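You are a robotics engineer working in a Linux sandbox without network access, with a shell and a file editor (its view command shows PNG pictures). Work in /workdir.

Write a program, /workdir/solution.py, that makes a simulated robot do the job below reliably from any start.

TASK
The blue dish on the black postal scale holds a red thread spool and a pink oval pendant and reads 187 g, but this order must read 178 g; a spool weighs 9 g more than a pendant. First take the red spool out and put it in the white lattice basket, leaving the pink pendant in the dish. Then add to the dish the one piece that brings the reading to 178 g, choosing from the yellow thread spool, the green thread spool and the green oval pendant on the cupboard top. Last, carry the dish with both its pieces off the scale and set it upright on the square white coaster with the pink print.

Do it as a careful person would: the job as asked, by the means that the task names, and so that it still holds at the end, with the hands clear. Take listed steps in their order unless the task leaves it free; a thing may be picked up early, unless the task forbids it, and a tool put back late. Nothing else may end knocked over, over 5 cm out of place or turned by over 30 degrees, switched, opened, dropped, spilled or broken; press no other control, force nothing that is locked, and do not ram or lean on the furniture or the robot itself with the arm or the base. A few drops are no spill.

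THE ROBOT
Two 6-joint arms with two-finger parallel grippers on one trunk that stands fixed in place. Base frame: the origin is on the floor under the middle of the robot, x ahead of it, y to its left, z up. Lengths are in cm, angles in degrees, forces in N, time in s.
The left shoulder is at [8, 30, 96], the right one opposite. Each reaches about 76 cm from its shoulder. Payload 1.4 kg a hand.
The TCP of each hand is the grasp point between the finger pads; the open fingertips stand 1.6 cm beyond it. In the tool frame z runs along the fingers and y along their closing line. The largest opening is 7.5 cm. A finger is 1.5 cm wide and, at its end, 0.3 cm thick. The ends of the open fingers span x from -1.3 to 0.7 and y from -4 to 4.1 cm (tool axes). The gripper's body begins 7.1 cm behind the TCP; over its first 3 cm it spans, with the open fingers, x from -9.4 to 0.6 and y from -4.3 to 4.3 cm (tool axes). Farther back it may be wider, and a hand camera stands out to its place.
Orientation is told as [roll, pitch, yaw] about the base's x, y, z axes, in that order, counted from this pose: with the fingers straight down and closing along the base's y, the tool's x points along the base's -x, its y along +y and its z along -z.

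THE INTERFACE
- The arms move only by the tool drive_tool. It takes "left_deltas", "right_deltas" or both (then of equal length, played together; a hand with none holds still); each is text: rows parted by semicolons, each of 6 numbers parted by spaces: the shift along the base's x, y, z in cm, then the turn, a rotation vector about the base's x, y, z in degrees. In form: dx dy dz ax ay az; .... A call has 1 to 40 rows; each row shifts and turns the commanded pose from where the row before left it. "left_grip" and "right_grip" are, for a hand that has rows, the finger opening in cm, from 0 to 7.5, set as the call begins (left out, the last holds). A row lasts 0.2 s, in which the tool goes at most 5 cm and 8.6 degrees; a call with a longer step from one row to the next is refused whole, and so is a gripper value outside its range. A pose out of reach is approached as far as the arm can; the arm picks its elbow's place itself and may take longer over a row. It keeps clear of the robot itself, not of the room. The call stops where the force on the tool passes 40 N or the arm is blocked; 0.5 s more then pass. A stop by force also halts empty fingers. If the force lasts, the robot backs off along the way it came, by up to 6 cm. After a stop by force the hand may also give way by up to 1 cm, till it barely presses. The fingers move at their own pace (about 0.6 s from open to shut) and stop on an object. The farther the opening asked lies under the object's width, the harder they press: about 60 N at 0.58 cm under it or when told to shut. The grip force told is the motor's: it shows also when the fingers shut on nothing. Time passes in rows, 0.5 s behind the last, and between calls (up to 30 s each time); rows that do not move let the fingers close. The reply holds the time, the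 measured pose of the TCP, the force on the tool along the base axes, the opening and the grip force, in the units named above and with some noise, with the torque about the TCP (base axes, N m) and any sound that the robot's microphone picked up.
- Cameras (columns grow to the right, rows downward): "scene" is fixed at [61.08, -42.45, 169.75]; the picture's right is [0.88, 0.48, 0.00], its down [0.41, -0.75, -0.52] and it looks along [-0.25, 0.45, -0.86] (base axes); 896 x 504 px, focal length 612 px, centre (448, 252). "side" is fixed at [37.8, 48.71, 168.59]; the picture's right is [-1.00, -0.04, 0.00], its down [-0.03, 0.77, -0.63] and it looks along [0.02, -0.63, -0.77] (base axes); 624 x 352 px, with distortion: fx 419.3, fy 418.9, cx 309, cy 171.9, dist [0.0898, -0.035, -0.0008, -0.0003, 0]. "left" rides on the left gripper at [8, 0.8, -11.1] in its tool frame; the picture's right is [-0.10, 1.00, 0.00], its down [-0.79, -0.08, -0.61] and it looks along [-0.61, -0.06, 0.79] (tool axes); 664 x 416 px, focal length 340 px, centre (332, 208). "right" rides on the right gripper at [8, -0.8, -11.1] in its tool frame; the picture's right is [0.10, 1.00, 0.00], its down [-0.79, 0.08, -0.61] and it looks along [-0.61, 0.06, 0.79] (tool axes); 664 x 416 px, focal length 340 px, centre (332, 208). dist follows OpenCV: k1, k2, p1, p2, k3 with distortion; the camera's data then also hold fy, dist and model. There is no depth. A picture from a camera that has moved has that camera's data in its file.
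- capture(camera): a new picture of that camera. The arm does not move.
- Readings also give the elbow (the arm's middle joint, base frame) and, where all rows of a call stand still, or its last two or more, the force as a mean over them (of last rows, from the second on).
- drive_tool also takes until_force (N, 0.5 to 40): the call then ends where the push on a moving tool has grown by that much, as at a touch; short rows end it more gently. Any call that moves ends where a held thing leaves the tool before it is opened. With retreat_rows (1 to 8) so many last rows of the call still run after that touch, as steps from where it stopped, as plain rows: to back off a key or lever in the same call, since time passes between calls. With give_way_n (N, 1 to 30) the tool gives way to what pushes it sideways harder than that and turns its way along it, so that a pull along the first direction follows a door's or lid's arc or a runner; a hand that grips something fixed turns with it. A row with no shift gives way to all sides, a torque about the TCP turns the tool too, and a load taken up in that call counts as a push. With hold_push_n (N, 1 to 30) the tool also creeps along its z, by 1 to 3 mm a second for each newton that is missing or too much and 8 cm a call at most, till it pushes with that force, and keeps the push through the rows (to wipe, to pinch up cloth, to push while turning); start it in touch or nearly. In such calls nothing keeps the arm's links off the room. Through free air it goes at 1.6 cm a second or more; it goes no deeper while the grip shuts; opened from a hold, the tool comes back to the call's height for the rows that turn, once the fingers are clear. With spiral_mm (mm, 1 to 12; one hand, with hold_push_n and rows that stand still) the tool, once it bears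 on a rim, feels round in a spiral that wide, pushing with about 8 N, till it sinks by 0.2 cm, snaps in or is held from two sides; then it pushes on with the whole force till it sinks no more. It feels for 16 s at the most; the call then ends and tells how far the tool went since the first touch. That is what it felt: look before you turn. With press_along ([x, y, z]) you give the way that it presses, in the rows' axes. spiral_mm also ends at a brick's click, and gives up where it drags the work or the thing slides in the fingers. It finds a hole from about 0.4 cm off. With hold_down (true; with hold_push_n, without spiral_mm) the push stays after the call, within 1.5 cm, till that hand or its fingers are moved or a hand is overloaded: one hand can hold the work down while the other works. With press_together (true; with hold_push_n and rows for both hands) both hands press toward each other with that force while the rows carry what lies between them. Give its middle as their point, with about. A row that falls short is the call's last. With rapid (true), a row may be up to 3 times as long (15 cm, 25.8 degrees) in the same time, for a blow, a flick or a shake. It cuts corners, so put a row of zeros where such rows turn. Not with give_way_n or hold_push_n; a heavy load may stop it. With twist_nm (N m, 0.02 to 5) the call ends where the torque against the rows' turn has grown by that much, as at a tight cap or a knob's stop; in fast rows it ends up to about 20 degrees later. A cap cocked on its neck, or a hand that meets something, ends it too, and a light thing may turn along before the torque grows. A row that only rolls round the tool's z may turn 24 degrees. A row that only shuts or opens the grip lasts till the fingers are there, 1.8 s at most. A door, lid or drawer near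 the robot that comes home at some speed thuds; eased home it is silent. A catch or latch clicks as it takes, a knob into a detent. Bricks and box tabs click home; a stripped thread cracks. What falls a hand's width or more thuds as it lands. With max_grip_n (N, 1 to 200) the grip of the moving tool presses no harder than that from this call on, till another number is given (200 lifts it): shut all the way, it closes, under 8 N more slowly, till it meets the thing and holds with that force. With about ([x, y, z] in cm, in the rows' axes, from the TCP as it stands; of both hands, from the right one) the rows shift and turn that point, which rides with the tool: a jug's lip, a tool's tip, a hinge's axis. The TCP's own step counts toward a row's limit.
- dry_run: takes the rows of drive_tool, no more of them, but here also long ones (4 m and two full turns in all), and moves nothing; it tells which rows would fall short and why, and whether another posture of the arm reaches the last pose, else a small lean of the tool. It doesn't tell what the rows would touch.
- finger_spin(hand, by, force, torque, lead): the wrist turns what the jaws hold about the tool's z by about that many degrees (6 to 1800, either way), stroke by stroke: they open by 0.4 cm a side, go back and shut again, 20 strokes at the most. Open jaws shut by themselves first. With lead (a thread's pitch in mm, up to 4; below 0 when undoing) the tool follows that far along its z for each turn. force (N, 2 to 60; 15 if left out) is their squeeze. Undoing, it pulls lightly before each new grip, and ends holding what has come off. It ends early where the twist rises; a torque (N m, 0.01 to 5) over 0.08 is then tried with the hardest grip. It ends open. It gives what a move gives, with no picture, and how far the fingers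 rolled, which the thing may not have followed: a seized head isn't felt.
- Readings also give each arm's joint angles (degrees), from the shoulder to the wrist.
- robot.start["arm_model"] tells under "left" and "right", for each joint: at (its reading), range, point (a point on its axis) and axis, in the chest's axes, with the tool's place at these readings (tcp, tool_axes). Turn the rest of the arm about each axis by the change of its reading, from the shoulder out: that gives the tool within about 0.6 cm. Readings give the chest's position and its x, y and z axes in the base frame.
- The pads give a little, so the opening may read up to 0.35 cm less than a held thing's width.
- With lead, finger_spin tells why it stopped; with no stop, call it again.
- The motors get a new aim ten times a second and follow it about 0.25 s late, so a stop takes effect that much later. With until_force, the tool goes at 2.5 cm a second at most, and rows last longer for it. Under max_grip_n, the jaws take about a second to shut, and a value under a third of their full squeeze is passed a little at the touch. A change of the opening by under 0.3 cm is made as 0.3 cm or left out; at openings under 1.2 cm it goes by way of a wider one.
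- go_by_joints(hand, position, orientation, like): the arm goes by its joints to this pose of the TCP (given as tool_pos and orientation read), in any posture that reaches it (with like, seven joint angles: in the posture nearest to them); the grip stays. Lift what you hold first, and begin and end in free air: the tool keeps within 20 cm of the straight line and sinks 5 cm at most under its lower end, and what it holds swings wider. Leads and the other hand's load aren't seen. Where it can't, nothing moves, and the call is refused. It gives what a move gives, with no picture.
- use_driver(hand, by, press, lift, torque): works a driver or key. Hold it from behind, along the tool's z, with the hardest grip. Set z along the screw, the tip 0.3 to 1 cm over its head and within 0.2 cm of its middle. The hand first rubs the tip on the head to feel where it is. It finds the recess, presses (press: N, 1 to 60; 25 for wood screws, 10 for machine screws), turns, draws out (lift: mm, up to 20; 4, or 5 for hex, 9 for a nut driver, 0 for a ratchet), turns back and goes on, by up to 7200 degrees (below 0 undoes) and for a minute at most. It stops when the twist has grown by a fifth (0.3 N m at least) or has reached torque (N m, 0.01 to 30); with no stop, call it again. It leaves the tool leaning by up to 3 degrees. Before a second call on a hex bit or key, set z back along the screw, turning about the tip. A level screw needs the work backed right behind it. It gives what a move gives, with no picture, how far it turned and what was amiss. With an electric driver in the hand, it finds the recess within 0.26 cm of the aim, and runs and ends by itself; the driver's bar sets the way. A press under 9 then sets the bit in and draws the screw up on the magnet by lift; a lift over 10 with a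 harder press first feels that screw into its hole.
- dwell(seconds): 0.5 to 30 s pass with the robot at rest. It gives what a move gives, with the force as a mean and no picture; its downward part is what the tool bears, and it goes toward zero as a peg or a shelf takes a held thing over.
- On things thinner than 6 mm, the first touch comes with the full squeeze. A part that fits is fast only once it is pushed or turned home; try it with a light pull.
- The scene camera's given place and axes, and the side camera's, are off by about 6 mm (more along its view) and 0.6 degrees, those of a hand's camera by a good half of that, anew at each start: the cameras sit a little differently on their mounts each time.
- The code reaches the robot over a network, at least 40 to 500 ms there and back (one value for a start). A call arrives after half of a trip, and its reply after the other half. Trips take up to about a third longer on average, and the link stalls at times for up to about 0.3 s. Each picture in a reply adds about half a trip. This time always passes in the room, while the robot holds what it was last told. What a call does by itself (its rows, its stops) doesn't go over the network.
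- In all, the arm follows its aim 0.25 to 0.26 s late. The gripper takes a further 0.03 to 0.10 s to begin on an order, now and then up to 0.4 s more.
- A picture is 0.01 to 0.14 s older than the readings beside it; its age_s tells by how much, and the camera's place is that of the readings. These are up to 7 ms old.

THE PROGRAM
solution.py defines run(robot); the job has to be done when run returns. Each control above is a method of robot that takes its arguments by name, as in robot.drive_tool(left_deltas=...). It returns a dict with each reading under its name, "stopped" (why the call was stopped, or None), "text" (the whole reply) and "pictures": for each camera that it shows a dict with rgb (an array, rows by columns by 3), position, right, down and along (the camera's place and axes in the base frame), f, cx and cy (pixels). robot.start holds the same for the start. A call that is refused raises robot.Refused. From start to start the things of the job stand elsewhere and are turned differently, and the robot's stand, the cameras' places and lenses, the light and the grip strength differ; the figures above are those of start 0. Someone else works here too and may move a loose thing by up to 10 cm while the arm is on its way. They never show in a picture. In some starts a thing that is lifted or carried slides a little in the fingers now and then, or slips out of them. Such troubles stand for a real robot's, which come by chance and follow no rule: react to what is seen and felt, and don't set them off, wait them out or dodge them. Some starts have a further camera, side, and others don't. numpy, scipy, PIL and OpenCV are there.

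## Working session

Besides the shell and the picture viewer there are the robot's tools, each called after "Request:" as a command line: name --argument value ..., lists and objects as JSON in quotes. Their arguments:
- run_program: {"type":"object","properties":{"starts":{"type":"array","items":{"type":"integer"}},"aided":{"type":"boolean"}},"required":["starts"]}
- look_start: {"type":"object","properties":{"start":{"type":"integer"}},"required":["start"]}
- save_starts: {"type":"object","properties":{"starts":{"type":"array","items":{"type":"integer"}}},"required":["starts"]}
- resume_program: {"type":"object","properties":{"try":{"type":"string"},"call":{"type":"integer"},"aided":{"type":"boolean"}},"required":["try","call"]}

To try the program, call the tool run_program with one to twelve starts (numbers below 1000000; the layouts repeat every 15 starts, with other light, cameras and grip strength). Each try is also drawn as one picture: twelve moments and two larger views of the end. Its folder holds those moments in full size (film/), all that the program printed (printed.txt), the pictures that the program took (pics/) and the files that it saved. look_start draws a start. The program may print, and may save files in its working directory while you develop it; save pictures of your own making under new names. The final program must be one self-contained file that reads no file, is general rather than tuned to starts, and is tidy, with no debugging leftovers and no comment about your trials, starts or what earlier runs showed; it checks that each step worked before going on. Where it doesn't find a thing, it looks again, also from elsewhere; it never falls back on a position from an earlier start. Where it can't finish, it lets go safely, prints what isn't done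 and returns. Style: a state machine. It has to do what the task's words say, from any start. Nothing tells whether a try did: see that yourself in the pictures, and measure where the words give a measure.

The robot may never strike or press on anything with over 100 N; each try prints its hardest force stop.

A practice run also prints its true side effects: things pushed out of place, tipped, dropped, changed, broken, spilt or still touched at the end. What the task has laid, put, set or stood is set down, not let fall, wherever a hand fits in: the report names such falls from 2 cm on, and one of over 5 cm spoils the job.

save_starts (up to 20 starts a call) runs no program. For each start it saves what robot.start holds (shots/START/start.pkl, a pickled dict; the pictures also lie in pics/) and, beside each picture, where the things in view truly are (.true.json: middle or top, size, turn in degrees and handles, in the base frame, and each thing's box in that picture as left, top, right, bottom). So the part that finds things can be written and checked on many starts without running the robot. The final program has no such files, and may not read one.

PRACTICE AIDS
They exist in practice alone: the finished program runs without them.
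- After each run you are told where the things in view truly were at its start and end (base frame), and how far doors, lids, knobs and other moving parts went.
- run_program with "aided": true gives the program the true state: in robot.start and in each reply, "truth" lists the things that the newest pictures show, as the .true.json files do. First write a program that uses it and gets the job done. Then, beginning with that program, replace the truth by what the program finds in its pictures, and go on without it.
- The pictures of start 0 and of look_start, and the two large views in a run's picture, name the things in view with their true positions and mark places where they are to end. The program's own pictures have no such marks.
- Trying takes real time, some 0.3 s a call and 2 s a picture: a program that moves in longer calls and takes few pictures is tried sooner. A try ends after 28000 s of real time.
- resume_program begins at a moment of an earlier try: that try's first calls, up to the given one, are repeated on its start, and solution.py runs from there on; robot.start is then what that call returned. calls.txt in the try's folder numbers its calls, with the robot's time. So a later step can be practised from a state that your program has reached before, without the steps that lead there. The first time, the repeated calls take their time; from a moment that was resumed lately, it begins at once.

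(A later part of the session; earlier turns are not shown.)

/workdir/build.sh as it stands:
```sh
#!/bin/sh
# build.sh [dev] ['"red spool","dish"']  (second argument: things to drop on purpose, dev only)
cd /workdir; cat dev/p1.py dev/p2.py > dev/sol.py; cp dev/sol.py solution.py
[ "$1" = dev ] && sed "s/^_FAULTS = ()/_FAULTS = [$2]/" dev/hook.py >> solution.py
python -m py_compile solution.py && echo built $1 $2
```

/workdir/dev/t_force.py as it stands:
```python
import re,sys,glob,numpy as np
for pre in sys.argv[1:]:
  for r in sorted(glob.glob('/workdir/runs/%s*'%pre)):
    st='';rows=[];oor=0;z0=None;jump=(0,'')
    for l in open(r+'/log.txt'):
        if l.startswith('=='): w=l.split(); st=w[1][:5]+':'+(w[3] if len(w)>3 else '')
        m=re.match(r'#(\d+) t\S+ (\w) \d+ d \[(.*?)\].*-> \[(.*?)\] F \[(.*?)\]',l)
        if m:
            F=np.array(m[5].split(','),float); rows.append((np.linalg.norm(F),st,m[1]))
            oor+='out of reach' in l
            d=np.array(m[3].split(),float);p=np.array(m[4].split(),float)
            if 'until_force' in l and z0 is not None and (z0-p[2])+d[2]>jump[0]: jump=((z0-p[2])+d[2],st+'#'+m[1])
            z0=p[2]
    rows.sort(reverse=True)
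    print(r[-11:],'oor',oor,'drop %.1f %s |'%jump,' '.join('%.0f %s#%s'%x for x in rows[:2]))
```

Request:
run_program --starts '[150001,150003,300009,450004,600013,750000,900014,15010]'

```text
start 150001: the program ran to its end; ended at 182 s after 131 calls; force stops 0; side effects: none; picture: runs/020_start150001/film.png
truly, at the start (base frame, cm): thread spool middle [57.2, -2.8, 89.3], turned -94.0 degrees; white basket middle [52.0, -21.0, 88.0], turned -90.0 degrees; green resin pendant middle [47.6, 13.5, 85.4], turned -34.0 degrees; blue bead dish middle [57.6, -1.0, 89.3], turned -90.0 degrees; pink inked coaster middle [65.6, 15.4, 85.2], turned -85.0 degrees; thread spool middle [46.0, 23.0, 87.1], turned -90.0 degrees; pink paper tape middle [52.8, -23.5, 86.0], turned -141.0 degrees; purple paper tape middle [50.8, -17.7, 86.8], turned -141.0 degrees; thread spool middle [64.0, 31.0, 87.1], turned -90.0 degrees; postal scale tare button middle [47.2, -6.5, 86.9], slid to -0.0 (shut 0.0, open 0.2); sponge middle [70.0, -25.0, 86.6]; desk lamp middle [63.9, -39.0, 107.8], turned -90.0 degrees; postal scale middle [55.8, -1.0, 85.9], turned -90.0 degrees; desk lamp switch middle [71.1, -43.7, 87.2], slid to -0.0 (shut 0.0, open 0.2); pink resin pendant middle [59.1, -0.7, 87.6], turned -87.0 degrees; tags drawer middle [81.2, 31.0, 87.4], slid to 0.0 (shut 0.0, open 11.0)
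truly, at the end (base frame, cm): thread spool middle [54.8, -19.7, 87.4], turned -121.0 degrees; white basket middle [52.7, -20.9, 88.0], turned -90.0 degrees; green resin pendant middle [65.6, 13.6, 86.1], turned -22.0 degrees; blue bead dish middle [65.6, 15.5, 87.9], turned -97.0 degrees; pink inked coaster middle [65.6, 15.4, 85.2], turned -85.0 degrees; thread spool middle [46.0, 23.0, 87.1], turned -90.0 degrees; purple paper tape middle [51.4, -17.6, 86.8], turned -141.0 degrees; pink paper tape middle [53.5, -23.4, 86.0], turned -141.0 degrees; postal scale tare button middle [47.2, -6.5, 86.9], slid to -0.0 (shut 0.0, open 0.2); thread spool middle [64.0, 31.0, 87.1], turned -90.0 degrees; postal scale middle [55.8, -1.0, 85.9], turned -90.0 degrees; desk lamp middle [63.9, -39.0, 107.8], turned -90.0 degrees
truly, parts that move: postal scale tare button slides from 0 (shut) to 2 (open) mm: -0 at the start, -0 to -0 on the way, -0 at the end; desk lamp switch slides from 0 (shut) to 2 (open) mm: -0 at the start, -0 to -0 on the way, -0 at the end; tags drawer slides from 0 (shut) to 110 (open) mm: 0 at the start, 0 to 0 on the way, 0 at the end; resin lamp start key slides from 0 (shut) to 2 (open) mm: -0 at the start, -0 to -0 on the way, -0 at the end; charms drawer slides from 0 (shut) to 110 (open) mm: 0 at the start, 0 to 0 on the way, 0 at the end; erasers drawer slides from 0 (shut) to 110 (open) mm: 0 at the start, 0 to 0 on the way, 0 at the end; tape drawer slides from 0 (shut) to 110 (open) mm: 0 at the start, 0 to 0 on the way, 0 at the end; glue remover spray trigger turns from 0 (shut) to 20 (open) degrees: -0 at the start, -0 to -0 on the way, -0 at the end

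start 150003: the program ran to its end; ended at 213 s after 163 calls; force stops 0; side effects: none; picture: runs/020_start150003/film.png
truly, at the start (base frame, cm): thread spool middle [57.2, -7.8, 89.3], turned -94.0 degrees; white basket middle [52.0, -26.0, 88.0], turned -90.0 degrees; green resin pendant middle [44.4, 8.8, 85.4], turned -55.0 degrees; blue bead dish middle [57.6, -6.0, 89.3], turned -90.0 degrees; pink inked coaster middle [62.3, 14.4, 85.2], turned 161.0 degrees; thread spool middle [46.0, 18.0, 87.1], turned -90.0 degrees; pink paper tape middle [52.8, -28.5, 86.0], turned -141.0 degrees; purple paper tape middle [50.8, -22.7, 86.8], turned -141.0 degrees; postal scale tare button middle [47.2, -11.5, 86.9], slid to -0.0 (shut 0.0, open 0.2); thread spool middle [64.0, 26.0, 87.1], turned -90.0 degrees; postal scale middle [55.8, -6.0, 85.9], turned -90.0 degrees; sponge middle [70.0, -30.0, 86.6]; pink resin pendant middle [59.1, -5.7, 87.6], turned -87.0 degrees; desk lamp middle [63.9, -44.0, 107.8], turned -90.0 degrees; desk lamp switch middle [71.1, -48.7, 87.2], slid to -0.0 (shut 0.0, open 0.2); resin lamp start key middle [66.8, 56.0, 94.0], slid to -0.0 (shut 0.0, open 0.2)
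truly, at the end (base frame, cm): thread spool middle [54.3, -24.7, 87.4], turned -115.0 degrees; white basket middle [52.6, -25.9, 88.0], turned -90.0 degrees; green resin pendant middle [61.0, 13.7, 86.4], turned -105.0 degrees; blue bead dish middle [62.4, 14.5, 87.9], turned -84.0 degrees; pink inked coaster middle [62.3, 14.4, 85.2], turned 161.0 degrees; purple paper tape middle [51.1, -22.4, 86.8], turned -142.0 degrees; thread spool middle [46.0, 18.0, 87.1], turned -90.0 degrees; pink paper tape middle [53.4, -28.5, 86.0], turned -141.0 degrees; postal scale tare button middle [47.2, -11.5, 86.9], slid to -0.0 (shut 0.0, open 0.2); postal scale middle [55.8, -6.0, 85.9], turned -90.0 degrees; thread spool middle [64.0, 26.0, 87.1], turned -90.0 degrees
truly, parts that move: postal scale tare button slides from 0 (shut) to 2 (open) mm: -0 at the start, -0 to -0 on the way, -0 at the end; desk lamp switch slides from 0 (shut) to 2 (open) mm: -0 at the start, -0 to -0 on the way, -0 at the end; resin lamp start key slides from 0 (shut) to 2 (open) mm: -0 at the start, -0 to -0 on the way, -0 at the end; tags drawer slides from 0 (shut) to 110 (open) mm: 0 at the start, 0 to 0 on the way, 0 at the end; middle craft cupboard door turns from 0 (shut) to 108 (open) degrees: 0 at the start, 0 to 0 on the way, 0 at the end; thread drawer slides from 0 (shut) to 110 (open) mm: 0 at the start, 0 to 0 on the way, 0 at the end; charms drawer slides from 0 (shut) to 110 (open) mm: 0 at the start, 0 to 0 on the way, 0 at the end; clips drawer slides from 0 (shut) to 110 (open) mm: 0 at the start, 0 to 0 on the way, 0 at the end

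start 300009: the program ran to its end; ended at 247 s after 142 calls; force stops 0; side effects: none; picture: runs/020_start300009/film.png
truly, at the start (base frame, cm): thread spool middle [57.2, -7.8, 89.3], turned -94.0 degrees; white basket middle [52.0, -26.0, 88.0], turned -90.0 degrees; green resin pendant middle [50.3, 7.5, 85.4], turned 33.0 degrees; blue bead dish middle [57.6, -6.0, 89.3], turned -90.0 degrees; pink inked coaster middle [65.2, 15.9, 85.2], turned -25.0 degrees; pink paper tape middle [52.8, -28.5, 86.0], turned -141.0 degrees; purple paper tape middle [50.8, -22.7, 86.8], turned -141.0 degrees; thread spool middle [46.0, 18.0, 87.1], turned -90.0 degrees; postal scale tare button middle [47.2, -11.5, 86.9], slid to -0.0 (shut 0.0, open 0.2); thread spool middle [64.0, 26.0, 87.1], turned -90.0 degrees; postal scale middle [55.8, -6.0, 85.9], turned -90.0 degrees; sponge middle [70.0, -30.0, 86.6]; pink resin pendant middle [59.1, -5.7, 87.6], turned -87.0 degrees; desk lamp middle [63.9, -44.0, 107.8], turned -90.0 degrees; tags drawer middle [81.2, 26.0, 87.4], slid to 0.0 (shut 0.0, open 11.0); thread drawer middle [81.2, 36.3, 87.4], slid to 0.0 (shut 0.0, open 11.0)
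truly, at the end (base frame, cm): thread spool middle [54.4, -24.8, 87.4], turned -115.0 degrees; white basket middle [52.0, -26.0, 88.0], turned -90.0 degrees; green resin pendant middle [64.0, 15.8, 86.6], turned 11.0 degrees; blue bead dish middle [64.7, 16.1, 87.9], turned -90.0 degrees; pink inked coaster middle [65.2, 15.9, 85.2], turned -26.0 degrees; purple paper tape middle [50.8, -22.7, 86.8], turned -141.0 degrees; thread spool middle [46.0, 18.0, 87.1], turned -90.0 degrees; pink paper tape middle [52.8, -28.5, 86.0], turned -141.0 degrees; postal scale tare button middle [47.2, -11.5, 86.9], slid to -0.0 (shut 0.0, open 0.2); postal scale middle [55.8, -6.0, 85.9], turned -90.0 degrees; thread spool middle [64.0, 26.0, 87.1], turned -90.0 degrees
truly, parts that move: postal scale tare button slides from 0 (shut) to 2 (open) mm: -0 at the start, -0 to -0 on the way, -0 at the end; tags drawer slides from 0 (shut) to 110 (open) mm: 0 at the start, 0 to 0 on the way, 0 at the end; thread drawer slides from 0 (shut) to 110 (open) mm: 0 at the start, 0 to 0 on the way, 0 at the end; resin lamp drawer slides from 0 (shut) to 105 (open) mm: 0 at the start, 0 to 0 on the way, 0 at the end; charms drawer slides from 0 (shut) to 110 (open) mm: 0 at the start, 0 to 0 on the way, 0 at the end; clips drawer slides from 0 (shut) to 110 (open) mm: 0 at the start, 0 to 0 on the way, 0 at the end; glue remover spray trigger turns from 0 (shut) to 20 (open) degrees: -0 at the start, -0 to -0 on the way, -0 at the end; desk lamp switch slides from 0 (shut) to 2 (open) mm: -0 at the start, -0 to -0 on the way, -0 at the end

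start 450004: the program ran to its end; ended at 177 s after 149 calls; force stops 0; side effects: none; picture: runs/020_start450004/film.png
truly, at the start (base frame, cm): thread spool middle [52.2, -7.8, 89.3], turned -94.0 degrees; white basket middle [47.0, -26.0, 88.0], turned -90.0 degrees; green resin pendant middle [37.2, 6.9, 85.4], turned -147.0 degrees; blue bead dish middle [52.6, -6.0, 89.3], turned -90.0 degrees; pink inked coaster middle [54.0, 16.4, 85.2], turned 171.0 degrees; thread spool middle [41.0, 18.0, 87.1], turned -90.0 degrees; purple paper tape middle [45.8, -22.7, 86.8], turned -141.0 degrees; pink paper tape middle [47.8, -28.5, 86.0], turned -141.0 degrees; thread spool middle [59.0, 26.0, 87.1], turned -90.0 degrees; postal scale tare button middle [42.2, -11.5, 86.9], slid to -0.0 (shut 0.0, open 0.2); postal scale middle [50.8, -6.0, 85.9], turned -90.0 degrees; pink resin pendant middle [54.1, -5.7, 87.6], turned -87.0 degrees; resin lamp start key middle [61.8, 56.0, 94.0], slid to -0.0 (shut 0.0, open 0.2); sponge middle [65.0, -30.0, 86.6]; tags drawer middle [76.2, 26.0, 87.4], slid to 0.0 (shut 0.0, open 11.0); desk lamp middle [58.9, -44.0, 107.8], turned -90.0 degrees
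truly, at the end (base frame, cm): thread spool middle [49.3, -24.8, 87.4], turned -114.0 degrees; white basket middle [47.2, -26.0, 88.0], turned -90.0 degrees; green resin pendant middle [53.5, 15.4, 86.4], turned -180.0 degrees; blue bead dish middle [54.9, 16.1, 87.9], turned -90.0 degrees; pink inked coaster middle [54.0, 16.4, 85.2], turned 171.0 degrees; purple paper tape middle [46.0, -22.7, 86.8], turned -141.0 degrees; thread spool middle [41.0, 18.0, 87.1], turned -90.0 degrees; pink paper tape middle [48.0, -28.5, 86.0], turned -141.0 degrees; postal scale tare button middle [42.2, -11.5, 86.9], slid to -0.0 (shut 0.0, open 0.2); thread spool middle [59.0, 26.0, 87.1], turned -90.0 degrees; postal scale middle [50.8, -6.0, 85.9], turned -90.0 degrees; pink resin pendant middle [56.5, 16.5, 86.1], turned -85.0 degrees; desk lamp middle [58.9, -44.0, 107.8], turned -90.0 degrees; sponge middle [65.0, -30.0, 86.6]; resin lamp start key middle [61.8, 56.0, 94.0], slid to -0.0 (shut 0.0, open 0.2)
truly, parts that move: postal scale tare button slides from 0 (shut) to 2 (open) mm: -0 at the start, -0 to -0 on the way, -0 at the end; resin lamp start key slides from 0 (shut) to 2 (open) mm: -0 at the start, -0 to -0 on the way, -0 at the end; tags drawer slides from 0 (shut) to 110 (open) mm: 0 at the start, 0 to 0 on the way, 0 at the end; thread drawer slides from 0 (shut) to 110 (open) mm: 0 at the start, 0 to 0 on the way, 0 at the end; charms drawer slides from 0 (shut) to 110 (open) mm: 0 at the start, 0 to 0 on the way, 0 at the end; clips drawer slides from 0 (shut) to 110 (open) mm: 0 at the start, 0 to 0 on the way, 0 at the end; glue remover spray trigger turns from 0 (shut) to 20 (open) degrees: -0 at the start, -0 to -0 on the way, -0 at the end; desk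 lamp switch slides from 0 (shut) to 2 (open) mm: -0 at the start, -0 to -0 on the way, -0 at the end

start 600013: the program ran to its end; ended at 181 s after 133 calls; force stops 0; side effects: none; picture: runs/020_start600013/film.png
truly, at the start (base frame, cm): thread spool middle [52.2, -2.8, 89.3], turned -94.0 degrees; white basket middle [47.0, -21.0, 88.0], turned -90.0 degrees; green resin pendant middle [41.1, 14.1, 85.4], turned 178.0 degrees; blue bead dish middle [52.6, -1.0, 89.3], turned -90.0 degrees; pink inked coaster middle [57.9, 20.2, 85.2], turned -129.0 degrees; thread spool middle [41.0, 23.0, 87.1], turned -90.0 degrees; pink paper tape middle [47.8, -23.5, 86.0], turned -141.0 degrees; thread spool middle [59.0, 31.0, 87.1], turned -90.0 degrees; purple paper tape middle [45.8, -17.7, 86.8], turned -141.0 degrees; postal scale tare button middle [42.2, -6.5, 86.9], slid to -0.0 (shut 0.0, open 0.2); postal scale middle [50.8, -1.0, 85.9], turned -90.0 degrees; pink resin pendant middle [54.1, -0.7, 87.6], turned -87.0 degrees; sponge middle [65.0, -25.0, 86.6]; desk lamp middle [58.9, -39.0, 107.8], turned -90.0 degrees; tags drawer middle [76.2, 31.0, 87.4], slid to 0.0 (shut 0.0, open 11.0); charms drawer middle [76.2, 31.0, 94.3], slid to 0.0 (shut 0.0, open 11.0)
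truly, at the end (base frame, cm): thread spool middle [49.5, -19.7, 87.4], turned -125.0 degrees; white basket middle [47.5, -20.9, 88.0], turned -91.0 degrees; green resin pendant middle [56.5, 19.6, 86.4], turned 136.0 degrees; blue bead dish middle [58.2, 20.2, 87.9], turned -90.0 degrees; pink inked coaster middle [57.9, 20.2, 85.2], turned -129.0 degrees; thread spool middle [41.0, 23.0, 87.1], turned -90.0 degrees; pink paper tape middle [48.3, -23.4, 86.0], turned -142.0 degrees; purple paper tape middle [46.2, -17.6, 86.8], turned -142.0 degrees; postal scale tare button middle [42.2, -6.5, 86.9], slid to -0.0 (shut 0.0, open 0.2); thread spool middle [59.0, 31.0, 87.1], turned -90.0 degrees; desk lamp middle [58.9, -39.0, 107.8], turned -90.0 degrees; pink resin pendant middle [60.0, 19.6, 86.1], turned -81.0 degrees; postal scale middle [50.8, -1.0, 85.9], turned -90.0 degrees; sponge middle [65.0, -25.0, 86.6]; desk lamp switch middle [66.1, -43.7, 87.2], slid to -0.0 (shut 0.0, open 0.2)
truly, parts that move: postal scale tare button slides from 0 (shut) to 2 (open) mm: -0 at the start, -0 to -0 on the way, -0 at the end; tags drawer slides from 0 (shut) to 110 (open) mm: 0 at the start, 0 to 0 on the way, 0 at the end; charms drawer slides from 0 (shut) to 110 (open) mm: 0 at the start, 0 to 0 on the way, 0 at the end; erasers drawer slides from 0 (shut) to 110 (open) mm: 0 at the start, 0 to 0 on the way, 0 at the end; tape drawer slides from 0 (shut) to 110 (open) mm: 0 at the start, 0 to 0 on the way, 0 at the end; resin lamp start key slides from 0 (shut) to 2 (open) mm: -0 at the start, -0 to -0 on the way, -0 at the end; desk lamp switch slides from 0 (shut) to 2 (open) mm: -0 at the start, -0 to -0 on the way, -0 at the end; glue remover spray trigger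 turns from 0 (shut) to 20 (open) degrees: -0 at the start, -0 to -0 on the way, -0 at the end

start 750000: the program ran to its end; ended at 157 s after 131 calls; force stops 0; side effects: none; picture: runs/020_start750000/film.png
truly, at the start (base frame, cm): thread spool middle [52.2, -2.8, 89.3], turned -94.0 degrees; white basket middle [47.0, -21.0, 88.0], turned -90.0 degrees; green resin pendant middle [39.7, 12.0, 85.4], turned 100.0 degrees; blue bead dish middle [52.6, -1.0, 89.3], turned -90.0 degrees; pink inked coaster middle [60.9, 17.8, 85.2], turned -80.0 degrees; thread spool middle [41.0, 23.0, 87.1], turned -90.0 degrees; pink paper tape middle [47.8, -23.5, 86.0], turned -141.0 degrees; thread spool middle [59.0, 31.0, 87.1], turned -90.0 degrees; purple paper tape middle [45.8, -17.7, 86.8], turned -141.0 degrees; postal scale tare button middle [42.2, -6.5, 86.9], slid to -0.0 (shut 0.0, open 0.2); postal scale middle [50.8, -1.0, 85.9], turned -90.0 degrees; pink resin pendant middle [54.1, -0.7, 87.6], turned -87.0 degrees; sponge middle [65.0, -25.0, 86.6]; desk lamp middle [58.9, -39.0, 107.8], turned -90.0 degrees; tags drawer middle [76.2, 31.0, 87.4], slid to 0.0 (shut 0.0, open 11.0); charms drawer middle [76.2, 31.0, 94.3], slid to 0.0 (shut 0.0, open 11.0)
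truly, at the end (base frame, cm): thread spool middle [49.3, -19.9, 87.4], turned -134.0 degrees; white basket middle [47.1, -20.9, 88.0], turned -90.0 degrees; green resin pendant middle [59.8, 17.4, 86.1], turned 77.0 degrees; blue bead dish middle [60.9, 17.9, 87.9], turned -89.0 degrees; pink inked coaster middle [60.9, 17.8, 85.2], turned -80.0 degrees; thread spool middle [41.0, 23.0, 87.1], turned -90.0 degrees; pink paper tape middle [47.9, -23.5, 86.0], turned -141.0 degrees; purple paper tape middle [45.9, -17.7, 86.8], turned -141.0 degrees; postal scale tare button middle [42.2, -6.5, 86.9], slid to -0.0 (shut 0.0, open 0.2); thread spool middle [59.0, 31.0, 87.1], turned -90.0 degrees; desk lamp middle [58.9, -39.0, 107.8], turned -90.0 degrees; postal scale middle [50.8, -1.0, 85.9], turned -90.0 degrees; sponge middle [65.0, -25.0, 86.6]; pink resin pendant middle [62.4, 18.4, 86.1], turned -85.0 degrees; desk lamp switch middle [66.1, -43.7, 87.2], slid to -0.0 (shut 0.0, open 0.2)
truly, parts that move: postal scale tare button slides from 0 (shut) to 2 (open) mm: -0 at the start, -0 to -0 on the way, -0 at the end; tags drawer slides from 0 (shut) to 110 (open) mm: 0 at the start, 0 to 0 on the way, 0 at the end; charms drawer slides from 0 (shut) to 110 (open) mm: 0 at the start, 0 to 0 on the way, 0 at the end; erasers drawer slides from 0 (shut) to 110 (open) mm: 0 at the start, 0 to 0 on the way, 0 at the end; tape drawer slides from 0 (shut) to 110 (open) mm: 0 at the start, 0 to 0 on the way, 0 at the end; clips drawer slides from 0 (shut) to 110 (open) mm: 0 at the start, 0 to 0 on the way, 0 at the end; desk lamp switch slides from 0 (shut) to 2 (open) mm: -0 at the start, -0 to -0 on the way, -0 at the end; glue remover spray trigger turns from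 0 (shut) to 20 (open) degrees: -0 at the start, -0 to -0 on the way, -0 at the end

start 900014: the program ran to its end; ended at 196 s after 132 calls; force stops 0; side effects: none; picture: runs/020_start900014/film.png
truly, at the start (base frame, cm): thread spool middle [47.2, 2.2, 89.3], turned -94.0 degrees; white basket middle [42.0, -16.0, 88.0], turned -90.0 degrees; green resin pendant middle [43.3, 18.0, 85.4], turned -53.0 degrees; blue bead dish middle [47.6, 4.0, 89.3], turned -90.0 degrees; pink inked coaster middle [51.7, 21.5, 85.2], turned -95.0 degrees; thread spool middle [36.0, 28.0, 87.1], turned -90.0 degrees; thread spool middle [54.0, 36.0, 87.1], turned -90.0 degrees; pink paper tape middle [42.8, -18.5, 86.0], turned -141.0 degrees; purple paper tape middle [40.8, -12.7, 86.8], turned -141.0 degrees; postal scale middle [45.8, 4.0, 85.9], turned -90.0 degrees; pink resin pendant middle [49.1, 4.3, 87.6], turned -87.0 degrees; desk lamp middle [53.9, -34.0, 107.8], turned -90.0 degrees; postal scale tare button middle [37.2, -1.5, 86.9], slid to -0.0 (shut 0.0, open 0.2); sponge middle [60.0, -20.0, 86.6]; erasers drawer middle [71.2, 25.7, 87.4], slid to 0.0 (shut 0.0, open 11.0); desk lamp switch middle [61.1, -38.7, 87.2], slid to -0.0 (shut 0.0, open 0.2)
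truly, at the end (base frame, cm): thread spool middle [44.0, -14.7, 87.4], turned -134.0 degrees; white basket middle [42.0, -16.0, 88.0], turned -90.0 degrees; green resin pendant middle [50.4, 21.1, 86.1], turned -36.0 degrees; blue bead dish middle [51.6, 21.6, 87.9], turned -90.0 degrees; pink inked coaster middle [51.7, 21.5, 85.2], turned -95.0 degrees; thread spool middle [36.0, 28.0, 87.1], turned -90.0 degrees; pink paper tape middle [42.8, -18.5, 86.0], turned -141.0 degrees; purple paper tape middle [40.8, -12.7, 86.8], turned -141.0 degrees; thread spool middle [54.0, 36.0, 87.1], turned -90.0 degrees; pink resin pendant middle [53.2, 22.0, 86.1], turned -83.0 degrees; postal scale tare button middle [37.2, -1.5, 86.9], slid to -0.0 (shut 0.0, open 0.2); desk lamp middle [53.9, -34.0, 107.8], turned -90.0 degrees; sponge middle [60.0, -20.0, 86.6]; desk lamp switch middle [61.1, -38.7, 87.2], slid to -0.0 (shut 0.0, open 0.2); postal scale middle [45.8, 4.0, 85.9], turned -90.0 degrees
truly, parts that move: postal scale tare button slides from 0 (shut) to 2 (open) mm: -0 at the start, -0 to -0 on the way, -0 at the end; erasers drawer slides from 0 (shut) to 110 (open) mm: 0 at the start, 0 to 0 on the way, 0 at the end; desk lamp switch slides from 0 (shut) to 2 (open) mm: -0 at the start, -0 to -0 on the way, -0 at the end; tags drawer slides from 0 (shut) to 110 (open) mm: 0 at the start, 0 to 0 on the way, 0 at the end; tape drawer slides from 0 (shut) to 110 (open) mm: 0 at the start, 0 to 0 on the way, 0 at the end; charms drawer slides from 0 (shut) to 110 (open) mm: 0 at the start, 0 to 0 on the way, 0 at the end; glue remover spray trigger turns from 0 (shut) to 20 (open) degrees: -0 at the start, -0 to -0 on the way, -0 at the end

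start 15010: the program ran to its end; ended at 159 s after 132 calls; force stops 0; side effects: none; picture: runs/020_start15010/film.png
truly, at the start (base frame, cm): thread spool middle [52.2, -2.8, 89.3], turned -94.0 degrees; white basket middle [47.0, -21.0, 88.0], turned -90.0 degrees; green resin pendant middle [48.4, 13.4, 85.4], turned -21.0 degrees; blue bead dish middle [52.6, -1.0, 89.3], turned -90.0 degrees; pink inked coaster middle [58.9, 16.2, 85.2], turned -154.0 degrees; thread spool middle [41.0, 23.0, 87.1], turned -90.0 degrees; pink paper tape middle [47.8, -23.5, 86.0], turned -141.0 degrees; thread spool middle [59.0, 31.0, 87.1], turned -90.0 degrees; purple paper tape middle [45.8, -17.7, 86.8], turned -141.0 degrees; postal scale tare button middle [42.2, -6.5, 86.9], slid to -0.0 (shut 0.0, open 0.2); postal scale middle [50.8, -1.0, 85.9], turned -90.0 degrees; pink resin pendant middle [54.1, -0.7, 87.6], turned -87.0 degrees; sponge middle [65.0, -25.0, 86.6]; desk lamp middle [58.9, -39.0, 107.8], turned -90.0 degrees; tags drawer middle [76.2, 31.0, 87.4], slid to 0.0 (shut 0.0, open 11.0); charms drawer middle [76.2, 31.0, 94.3], slid to 0.0 (shut 0.0, open 11.0)
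truly, at the end (base frame, cm): thread spool middle [49.4, -19.9, 87.4], turned -124.0 degrees; white basket middle [47.1, -21.0, 88.0], turned -90.0 degrees; green resin pendant middle [58.1, 16.6, 86.6], turned -26.0 degrees; blue bead dish middle [59.0, 16.3, 87.9], turned -89.0 degrees; pink inked coaster middle [58.9, 16.2, 85.2], turned -154.0 degrees; thread spool middle [41.0, 23.0, 87.1], turned -90.0 degrees; pink paper tape middle [47.9, -23.5, 86.0], turned -141.0 degrees; purple paper tape middle [45.9, -17.7, 86.8], turned -141.0 degrees; postal scale tare button middle [42.2, -6.5, 86.9], slid to -0.0 (shut 0.0, open 0.2); thread spool middle [59.0, 31.0, 87.1], turned -90.0 degrees; desk lamp middle [58.9, -39.0, 107.8], turned -90.0 degrees; postal scale middle [50.8, -1.0, 85.9], turned -90.0 degrees; sponge middle [65.0, -25.0, 86.6]; pink resin pendant middle [60.6, 16.6, 86.1], turned -85.0 degrees
truly, parts that move: postal scale tare button slides from 0 (shut) to 2 (open) mm: -0 at the start, -0 to -0 on the way, -0 at the end; tags drawer slides from 0 (shut) to 110 (open) mm: 0 at the start, 0 to 0 on the way, 0 at the end; charms drawer slides from 0 (shut) to 110 (open) mm: 0 at the start, 0 to 0 on the way, 0 at the end; erasers drawer slides from 0 (shut) to 110 (open) mm: 0 at the start, 0 to 0 on the way, 0 at the end; tape drawer slides from 0 (shut) to 110 (open) mm: 0 at the start, 0 to 0 on the way, 0 at the end; resin lamp start key slides from 0 (shut) to 2 (open) mm: -0 at the start, -0 to -0 on the way, -0 at the end; glue remover spray trigger turns from 0 (shut) to 20 (open) degrees: -0 at the start, -0 to -0 on the way, -0 at the end; desk lamp switch slides from 0 (shut) to 2 (open) mm: -0 at the start, -0 to -0 on the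 way, -0 at the end
```

```bash
cd /workdir; cp dev/p1.py dev/p1_020.py; cp dev/p2.py dev/p2_020.py; python dev/t_force.py 020; for r in runs/020_*; do echo "$(basename $r) $(grep '^== ' $r/log.txt | cut -d' ' -f2 | cut -c1-3 | tr '\n' ' ')"; awk '/^== /{st=$2" "$4} /out of reach/&&st!~/survey/{s=$0; sub(/.*out of reach/,"",s); print "   ", st, $1, $3, substr(s,37,130)}' $r/log.txt; done
```

```text
start150001 oor 1 drop 0.6 take:dish#104 | 15 set_d:dish#123 13 appro:dish#102
start150003 oor 1 drop 0.9 take:red#32 | 15 appro:green#79 15 appro:red#15
_start15010 oor 0 drop 0.8 set_d:green#89 | 14 carry:green#81 14 set_d:green#90
start300009 oor 1 drop 0.9 take:dish#109 | 14 check:dish#96 13 check:red#9
start450004 oor 1 drop 0.7 set_d:green#88 | 16 set_d:green#84 13 searc:green#49
start600013 oor 1 drop 0.4 take:dish#112 | 15 check:green#48 15 carry:green#78
start750000 oor 0 drop 0.6 take:dish#103 | 13 take:green#59 13 set_d:green#79
start900014 oor 1 drop 1.2 set_d:green#83 | 14 set_d:green#92 12 set_d:green#83
020_start150001 sur cho che sea app tak car set che cho che sea app che sea app tak car set che cho che sea app tak car set che cho fin 
020_start150003 sur cho che sea app tak app tak car set che cho che sea app tak app tak car set che cho che sea app tak car set che cho fin 
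020_start15010 sur cho che sea app tak car set che cho che sea app che sea app tak car set che cho che sea app tak car set che cho fin 
020_start300009 sur cho che sea app tak car set che cho che sea app tak car set che cho che sea app tak car set che cho fin 
020_start450004 sur cho che sea app tak car set che cho che sea app tak app tak car set che cho che sea app tak car set che cho fin 
020_start600013 sur cho che sea app tak car set che cho che sea app che sea app tak car set che cho che sea app tak car set che cho fin 
020_start750000 sur cho che sea app tak car set che cho che sea app tak car set che cho che sea app tak car set che cho fin 
020_start900014 sur cho che sea app tak car set che cho che sea app tak car set che cho che sea app tak car set che cho fin 
```

```bash
cd /workdir && awk '/^== approach the red/{p=1} /^== carry the red/{exit} p' runs/020_start150003/log.txt | grep -v 'capture\|twist' | sed 's/{.until_force.: 20.0}/UF/; s/  */ /g' | cut -c1-140 | head -34
```

```text
== approach the red spool in the basket cpu 3.0
 plan grasp [56.35 -7.58 91.34] heading 24 az 24 lean 32
#13 t19.5 r 1 d [ 0.15 -0.54 -0.29] 4deg -> [52.69 -8.99 97.06] F [5.4, 2.5, 2.4] w 4.21 0.1 {'right_grip': np.float64(4.1846868084548206)} 
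 fit dish [57.41 -5.8 86.86] lean 1.7 share 0.98 shown 0.90
 fit red spool [57.03 -7.49 87.29] lean 0.8 share 0.79 shown 0.71
 fit pink pendant [58.79 -4.74 87.27] lean 0.7 share 0.66 shown 0.86
 fit pink pendant [58.62 -4.85 87.4 ] lean 1.0 share 0.63 shown 0.86
 plan grasp [56.54 -7.71 91.36] heading 24 az 24 lean 32
#15 t20.9 r 2 d [3.9 1.27 1.31] 1deg -> [56.47 -7.61 99.42] F [-12.7, -5.3, -6.4] w 4.21 0.1 
== take the red spool in the basket cpu 3.5
#16 t22.6 r 4 d [ 0.05 -0.07 -2.33] 2deg -> [56.58 -7.69 97.45] F [-3.8, -2.2, 0.3] w 4.21 0.1 UF 
#17 t23.8 r 3 d [-0.03 -0.01 -1.34] 0deg -> [56.61 -7.68 95.43] F [7.6, 3.3, 3.5] w 4.21 0.1 UF 
#18 t24.8 r 2 d [-0.05 -0.02 -1. ] 1deg -> [56.48 -7.73 93.57] F [2.9, 0.8, -0.2] w 4.21 0.1 UF 
 lowered, off [-0.06 -0.02 -1.2 ] 1.2deg
 fit dish [57.61 -5.71 86.82] lean 0.1 share 0.92 shown 0.83
 fit red spool [57.12 -7.65 87.27] lean 0.8 share 0.75 shown 0.70
#20 t26.1 r 2 d [ 0.12 -0.12 -0.9 ] 1deg -> [56.66 -7.73 92.85] F [12.7, 5.9, 2.9] w 4.21 0.0 UF 
#21 t26.9 r 1 d [-0.02 -0.1 -0.54] 0deg -> [56.61 -7.88 92.44] F [7.0, 4.1, 3.0] w 4.21 0.0 UF 
#22 t27.7 r 1 d [ 0.02 0. -0.4 ] 0deg -> [56.58 -7.82 92.37] F [0.5, 0.3, -0.1] w 4.21 0.0 UF 
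#23 t28.5 r 1 d [ 0.04 -0.04 -0.4 ] 0deg -> [56.66 -7.93 92.36] F [-8.3, -3.1, -0.5] w 4.21 0.1 UF 
#24 t29.3 r 1 d [-0.02 0.04 -0.4 ] 0deg -> [56.71 -7.91 92.37] F [3.4, 1.3, 2.6] w 4.21 0.0 UF 
 lowered, off [ 0.08 -0.04 0.6 ] 0.4deg
 fit dish [57.78 -5.51 86.72] lean 0.6 share 0.89 shown 0.79
 fit red spool [57.29 -7.46 87.21] lean 1.2 share 0.80 shown 0.62
#26 t31.2 r 5 d [ 0.17 -0.04 4.25] 1deg -> [56.87 -7.91 96.42] F [0.2, 0.8, 0.6] w 4.21 0.2 
== approach the red spool in the basket cpu 3.8
 plan grasp [56.79 -7.7 91.28] heading 24 az 24 lean 32
#27 t32.3 r 2 d [0. 0. 1.94] 0deg -> [56.85 -7.99 98.43] F [-9.4, -4.4, -3.2] w 4.21 0.1 
#28 t33.3 r 2 d [-3.9 -1.4 -0.07] 0deg -> [53.11 -9.51 97.57] F [10.2, 5.0, 2.8] w 4.21 0.1 
 fit dish [57.24 -5.39 86.8 ] lean 0.7 share 0.95 shown 0.90
 fit red spool [56.94 -7.33 87.25] lean 0.6 share 0.80 shown 0.74
 NOFIT pink pendant 4 [58.8 -4.48 87.14] share 0.50 shown 0.94
 NOFIT pink pendant 4 [59.33 -4.08 86.66] share 0.55 shown 0.93
 plan grasp [56.45 -7.55 91.32] heading 24 az 24 lean 32
```

```bash
cd /workdir && ./build.sh dev '"red spool"'
```

```text
built dev "red spool"
```

Request:
run_program --starts '[26,25,33,34]' --aided true

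```text
start 26: the program ran to its end; ended at 269 s after 171 calls; force stops 0; side effects: none; picture: runs/021_start26/film.png
truly, at the start (base frame, cm): thread spool middle [52.2, -2.8, 89.3], turned -94.0 degrees; white basket middle [47.0, -21.0, 88.0], turned -90.0 degrees; green resin pendant middle [44.6, 12.9, 85.4], turned -15.0 degrees; blue bead dish middle [52.6, -1.0, 89.3], turned -90.0 degrees; pink inked coaster middle [57.3, 20.9, 85.2], turned 134.0 degrees; thread spool middle [41.0, 23.0, 87.1], turned -90.0 degrees; pink paper tape middle [47.8, -23.5, 86.0], turned -141.0 degrees; thread spool middle [59.0, 31.0, 87.1], turned -90.0 degrees; purple paper tape middle [45.8, -17.7, 86.8], turned -141.0 degrees; postal scale tare button middle [42.2, -6.5, 86.9], slid to -0.0 (shut 0.0, open 0.2); postal scale middle [50.8, -1.0, 85.9], turned -90.0 degrees; pink resin pendant middle [54.1, -0.7, 87.6], turned -87.0 degrees; sponge middle [65.0, -25.0, 86.6]; desk lamp middle [58.9, -39.0, 107.8], turned -90.0 degrees; tags drawer middle [76.2, 31.0, 87.4], slid to 0.0 (shut 0.0, open 11.0); charms drawer middle [76.2, 31.0, 94.3], slid to 0.0 (shut 0.0, open 11.0)
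truly, at the end (base frame, cm): thread spool middle [49.4, -19.7, 87.4], turned -120.0 degrees; white basket middle [47.0, -21.0, 88.0], turned -90.0 degrees; green resin pendant middle [56.7, 20.5, 86.6], turned -14.0 degrees; blue bead dish middle [57.2, 21.0, 87.9], turned -88.0 degrees; pink inked coaster middle [57.3, 20.9, 85.2], turned 134.0 degrees; thread spool middle [41.0, 23.0, 87.1], turned -90.0 degrees; pink paper tape middle [47.8, -23.5, 86.0], turned -141.0 degrees; purple paper tape middle [45.8, -17.7, 86.8], turned -141.0 degrees; postal scale tare button middle [42.2, -6.5, 86.9], slid to -0.0 (shut 0.0, open 0.2); thread spool middle [59.0, 31.0, 87.1], turned -90.0 degrees; pink resin pendant middle [58.8, 21.6, 86.1], turned -83.0 degrees; desk lamp middle [58.9, -39.0, 107.8], turned -90.0 degrees; postal scale middle [50.8, -1.0, 85.9], turned -90.0 degrees; sponge middle [65.0, -25.0, 86.6]; desk lamp switch middle [66.1, -43.7, 87.2], slid to -0.0 (shut 0.0, open 0.2)
truly, parts that move: postal scale tare button slides from 0 (shut) to 2 (open) mm: -0 at the start, -0 to -0 on the way, -0 at the end; tags drawer slides from 0 (shut) to 110 (open) mm: 0 at the start, 0 to 0 on the way, 0 at the end; charms drawer slides from 0 (shut) to 110 (open) mm: 0 at the start, 0 to 0 on the way, 0 at the end; erasers drawer slides from 0 (shut) to 110 (open) mm: 0 at the start, 0 to 0 on the way, 0 at the end; tape drawer slides from 0 (shut) to 110 (open) mm: 0 at the start, 0 to 0 on the way, 0 at the end; resin lamp start key slides from 0 (shut) to 2 (open) mm: -0 at the start, -0 to -0 on the way, -0 at the end; desk lamp switch slides from 0 (shut) to 2 (open) mm: -0 at the start, -0 to -0 on the way, -0 at the end; glue remover spray trigger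 turns from 0 (shut) to 20 (open) degrees: -0 at the start, -0 to -0 on the way, -0 at the end
CARRY: dropped

start 25: the program ran to its end; ended at 279 s after 183 calls; force stops 0; side effects: none; picture: runs/021_start25/film.png
truly, at the start (base frame, cm): thread spool middle [52.2, -2.8, 89.3], turned -94.0 degrees; white basket middle [47.0, -21.0, 88.0], turned -90.0 degrees; green resin pendant middle [48.4, 13.4, 85.4], turned -21.0 degrees; blue bead dish middle [52.6, -1.0, 89.3], turned -90.0 degrees; pink inked coaster middle [58.9, 16.2, 85.2], turned -154.0 degrees; thread spool middle [41.0, 23.0, 87.1], turned -90.0 degrees; pink paper tape middle [47.8, -23.5, 86.0], turned -141.0 degrees; thread spool middle [59.0, 31.0, 87.1], turned -90.0 degrees; purple paper tape middle [45.8, -17.7, 86.8], turned -141.0 degrees; postal scale tare button middle [42.2, -6.5, 86.9], slid to -0.0 (shut 0.0, open 0.2); postal scale middle [50.8, -1.0, 85.9], turned -90.0 degrees; pink resin pendant middle [54.1, -0.7, 87.6], turned -87.0 degrees; sponge middle [65.0, -25.0, 86.6]; desk lamp middle [58.9, -39.0, 107.8], turned -90.0 degrees; tags drawer middle [76.2, 31.0, 87.4], slid to 0.0 (shut 0.0, open 11.0); charms drawer middle [76.2, 31.0, 94.3], slid to 0.0 (shut 0.0, open 11.0)
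truly, at the end (base frame, cm): thread spool middle [46.1, -24.1, 87.8], turned -85.0 degrees; white basket middle [47.1, -21.1, 88.0], turned -91.0 degrees; green resin pendant middle [57.9, 15.3, 86.1], turned -25.0 degrees; blue bead dish middle [58.9, 16.2, 87.9], turned -88.0 degrees; pink inked coaster middle [58.9, 16.2, 85.2], turned -154.0 degrees; thread spool middle [41.0, 23.0, 87.1], turned -90.0 degrees; pink paper tape middle [47.9, -23.6, 86.0], turned -142.0 degrees; purple paper tape middle [46.0, -17.8, 86.8], turned -142.0 degrees; postal scale tare button middle [42.2, -6.5, 86.9], slid to -0.0 (shut 0.0, open 0.2); thread spool middle [59.0, 31.0, 87.1], turned -90.0 degrees; desk lamp middle [58.8, -39.1, 107.8], turned -89.0 degrees; postal scale middle [50.8, -1.0, 85.9], turned -90.0 degrees; pink resin pendant middle [60.5, 16.8, 86.1], turned -83.0 degrees; sponge middle [65.1, -24.8, 86.6]
truly, parts that move: postal scale tare button slides from 0 (shut) to 2 (open) mm: -0 at the start, -0 to -0 on the way, -0 at the end; tags drawer slides from 0 (shut) to 110 (open) mm: 0 at the start, 0 to 0 on the way, 0 at the end; charms drawer slides from 0 (shut) to 110 (open) mm: 0 at the start, 0 to 0 on the way, 0 at the end; erasers drawer slides from 0 (shut) to 110 (open) mm: 0 at the start, 0 to 0 on the way, 0 at the end; tape drawer slides from 0 (shut) to 110 (open) mm: 0 at the start, 0 to 0 on the way, 0 at the end; resin lamp start key slides from 0 (shut) to 2 (open) mm: -0 at the start, -0 to -0 on the way, -0 at the end; glue remover spray trigger turns from 0 (shut) to 20 (open) degrees: -0 at the start, -0 to -0 on the way, -0 at the end; desk lamp switch slides from 0 (shut) to 2 (open) mm: -0 at the start, -0 to -0 on the way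, -0 at the end
CARRY: dropped

start 33: the program ran to its end; ended at 277 s after 183 calls; force stops 0; side effects: none; picture: runs/021_start33/film.png
truly, at the start (base frame, cm): thread spool middle [57.2, -7.8, 89.3], turned -94.0 degrees; white basket middle [52.0, -26.0, 88.0], turned -90.0 degrees; green resin pendant middle [44.4, 8.8, 85.4], turned -55.0 degrees; blue bead dish middle [57.6, -6.0, 89.3], turned -90.0 degrees; pink inked coaster middle [62.3, 14.4, 85.2], turned 161.0 degrees; purple paper tape middle [50.8, -22.7, 86.8], turned -141.0 degrees; pink paper tape middle [52.8, -28.5, 86.0], turned -141.0 degrees; thread spool middle [46.0, 18.0, 87.1], turned -90.0 degrees; postal scale tare button middle [47.2, -11.5, 86.9], slid to -0.0 (shut 0.0, open 0.2); thread spool middle [64.0, 26.0, 87.1], turned -90.0 degrees; postal scale middle [55.8, -6.0, 85.9], turned -90.0 degrees; sponge middle [70.0, -30.0, 86.6]; pink resin pendant middle [59.1, -5.7, 87.6], turned -87.0 degrees; desk lamp middle [63.9, -44.0, 107.8], turned -90.0 degrees; resin lamp start key middle [66.8, 56.0, 94.0], slid to -0.0 (shut 0.0, open 0.2); tags drawer middle [81.2, 26.0, 87.4], slid to 0.0 (shut 0.0, open 11.0)
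truly, at the end (base frame, cm): thread spool middle [51.9, -27.2, 87.8], turned -90.0 degrees; white basket middle [52.0, -26.0, 88.0], turned -90.0 degrees; green resin pendant middle [60.6, 13.8, 86.4], turned -102.0 degrees; blue bead dish middle [62.2, 14.7, 87.9], turned -84.0 degrees; pink inked coaster middle [62.3, 14.4, 85.2], turned 161.0 degrees; purple paper tape middle [50.8, -22.7, 86.8], turned -141.0 degrees; thread spool middle [46.0, 18.0, 87.1], turned -90.0 degrees; pink paper tape middle [52.8, -28.5, 86.0], turned -141.0 degrees; postal scale tare button middle [47.2, -11.5, 86.9], slid to -0.0 (shut 0.0, open 0.2); postal scale middle [55.8, -6.0, 85.9], turned -90.0 degrees; thread spool middle [64.0, 26.0, 87.1], turned -90.0 degrees
truly, parts that move: postal scale tare button slides from 0 (shut) to 2 (open) mm: -0 at the start, -0 to -0 on the way, -0 at the end; resin lamp start key slides from 0 (shut) to 2 (open) mm: -0 at the start, -0 to -0 on the way, -0 at the end; tags drawer slides from 0 (shut) to 110 (open) mm: 0 at the start, 0 to 0 on the way, 0 at the end; resin lamp drawer slides from 0 (shut) to 105 (open) mm: 0 at the start, 0 to 0 on the way, 0 at the end; middle craft cupboard door turns from 0 (shut) to 108 (open) degrees: 0 at the start, 0 to 0 on the way, 0 at the end; charms drawer slides from 0 (shut) to 110 (open) mm: 0 at the start, 0 to 0 on the way, 0 at the end; clips drawer slides from 0 (shut) to 110 (open) mm: 0 at the start, 0 to 0 on the way, 0 at the end; glue remover spray trigger turns from 0 (shut) to 20 (open) degrees: -0 at the start, -0 to -0 on the way, -0 at the end
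CARRY: dropped

start 34: the program ran to its end; ended at 328 s after 207 calls; force stops 0; side effects: none; picture: runs/021_start34/film.png
truly, at the start (base frame, cm): thread spool middle [52.2, -7.8, 89.3], turned -94.0 degrees; white basket middle [47.0, -26.0, 88.0], turned -90.0 degrees; green resin pendant middle [37.2, 6.9, 85.4], turned -147.0 degrees; blue bead dish middle [52.6, -6.0, 89.3], turned -90.0 degrees; pink inked coaster middle [54.0, 16.4, 85.2], turned 171.0 degrees; thread spool middle [41.0, 18.0, 87.1], turned -90.0 degrees; purple paper tape middle [45.8, -22.7, 86.8], turned -141.0 degrees; pink paper tape middle [47.8, -28.5, 86.0], turned -141.0 degrees; thread spool middle [59.0, 26.0, 87.1], turned -90.0 degrees; postal scale tare button middle [42.2, -11.5, 86.9], slid to -0.0 (shut 0.0, open 0.2); postal scale middle [50.8, -6.0, 85.9], turned -90.0 degrees; pink resin pendant middle [54.1, -5.7, 87.6], turned -87.0 degrees; resin lamp start key middle [61.8, 56.0, 94.0], slid to -0.0 (shut 0.0, open 0.2); sponge middle [65.0, -30.0, 86.6]; tags drawer middle [76.2, 26.0, 87.4], slid to 0.0 (shut 0.0, open 11.0); desk lamp middle [58.9, -44.0, 107.8], turned -90.0 degrees
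truly, at the end (base frame, cm): thread spool middle [44.2, -26.4, 87.4], turned -106.0 degrees; white basket middle [46.7, -26.0, 88.0], turned -90.0 degrees; green resin pendant middle [53.1, 15.2, 86.4], turned -168.0 degrees; blue bead dish middle [54.1, 16.5, 87.9], turned -89.0 degrees; pink inked coaster middle [54.0, 16.4, 85.2], turned 171.0 degrees; purple paper tape middle [45.5, -22.7, 86.8], turned -141.0 degrees; pink paper tape middle [47.5, -28.5, 86.0], turned -141.0 degrees; thread spool middle [41.0, 18.0, 87.1], turned -90.0 degrees; postal scale tare button middle [42.2, -11.5, 86.9], slid to -0.0 (shut 0.0, open 0.2); thread spool middle [59.0, 26.0, 87.1], turned -90.0 degrees; postal scale middle [50.8, -6.0, 85.9], turned -90.0 degrees; pink resin pendant middle [55.8, 16.8, 86.1], turned -70.0 degrees; desk lamp middle [58.9, -44.0, 107.8], turned -90.0 degrees; sponge middle [65.0, -30.0, 86.6]; resin lamp start key middle [61.8, 56.0, 94.0], slid to -0.0 (shut 0.0, open 0.2)
truly, parts that move: postal scale tare button slides from 0 (shut) to 2 (open) mm: -0 at the start, -0 to -0 on the way, -0 at the end; resin lamp start key slides from 0 (shut) to 2 (open) mm: -0 at the start, -0 to -0 on the way, -0 at the end; tags drawer slides from 0 (shut) to 110 (open) mm: 0 at the start, 0 to 0 on the way, 0 at the end; thread drawer slides from 0 (shut) to 110 (open) mm: 0 at the start, 0 to 0 on the way, 0 at the end; charms drawer slides from 0 (shut) to 110 (open) mm: 0 at the start, 0 to 0 on the way, 0 at the end; clips drawer slides from 0 (shut) to 110 (open) mm: 0 at the start, 0 to 0 on the way, 0 at the end; desk lamp switch slides from 0 (shut) to 2 (open) mm: -0 at the start, -0 to -0 on the way, -0 at the end; glue remover spray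 trigger turns from 0 (shut) to 20 (open) degrees: -0 at the start, -0 to -0 on the way, -0 at the end
CARRY: dropped
CHECK: the red spool in the basket doesn't show
```

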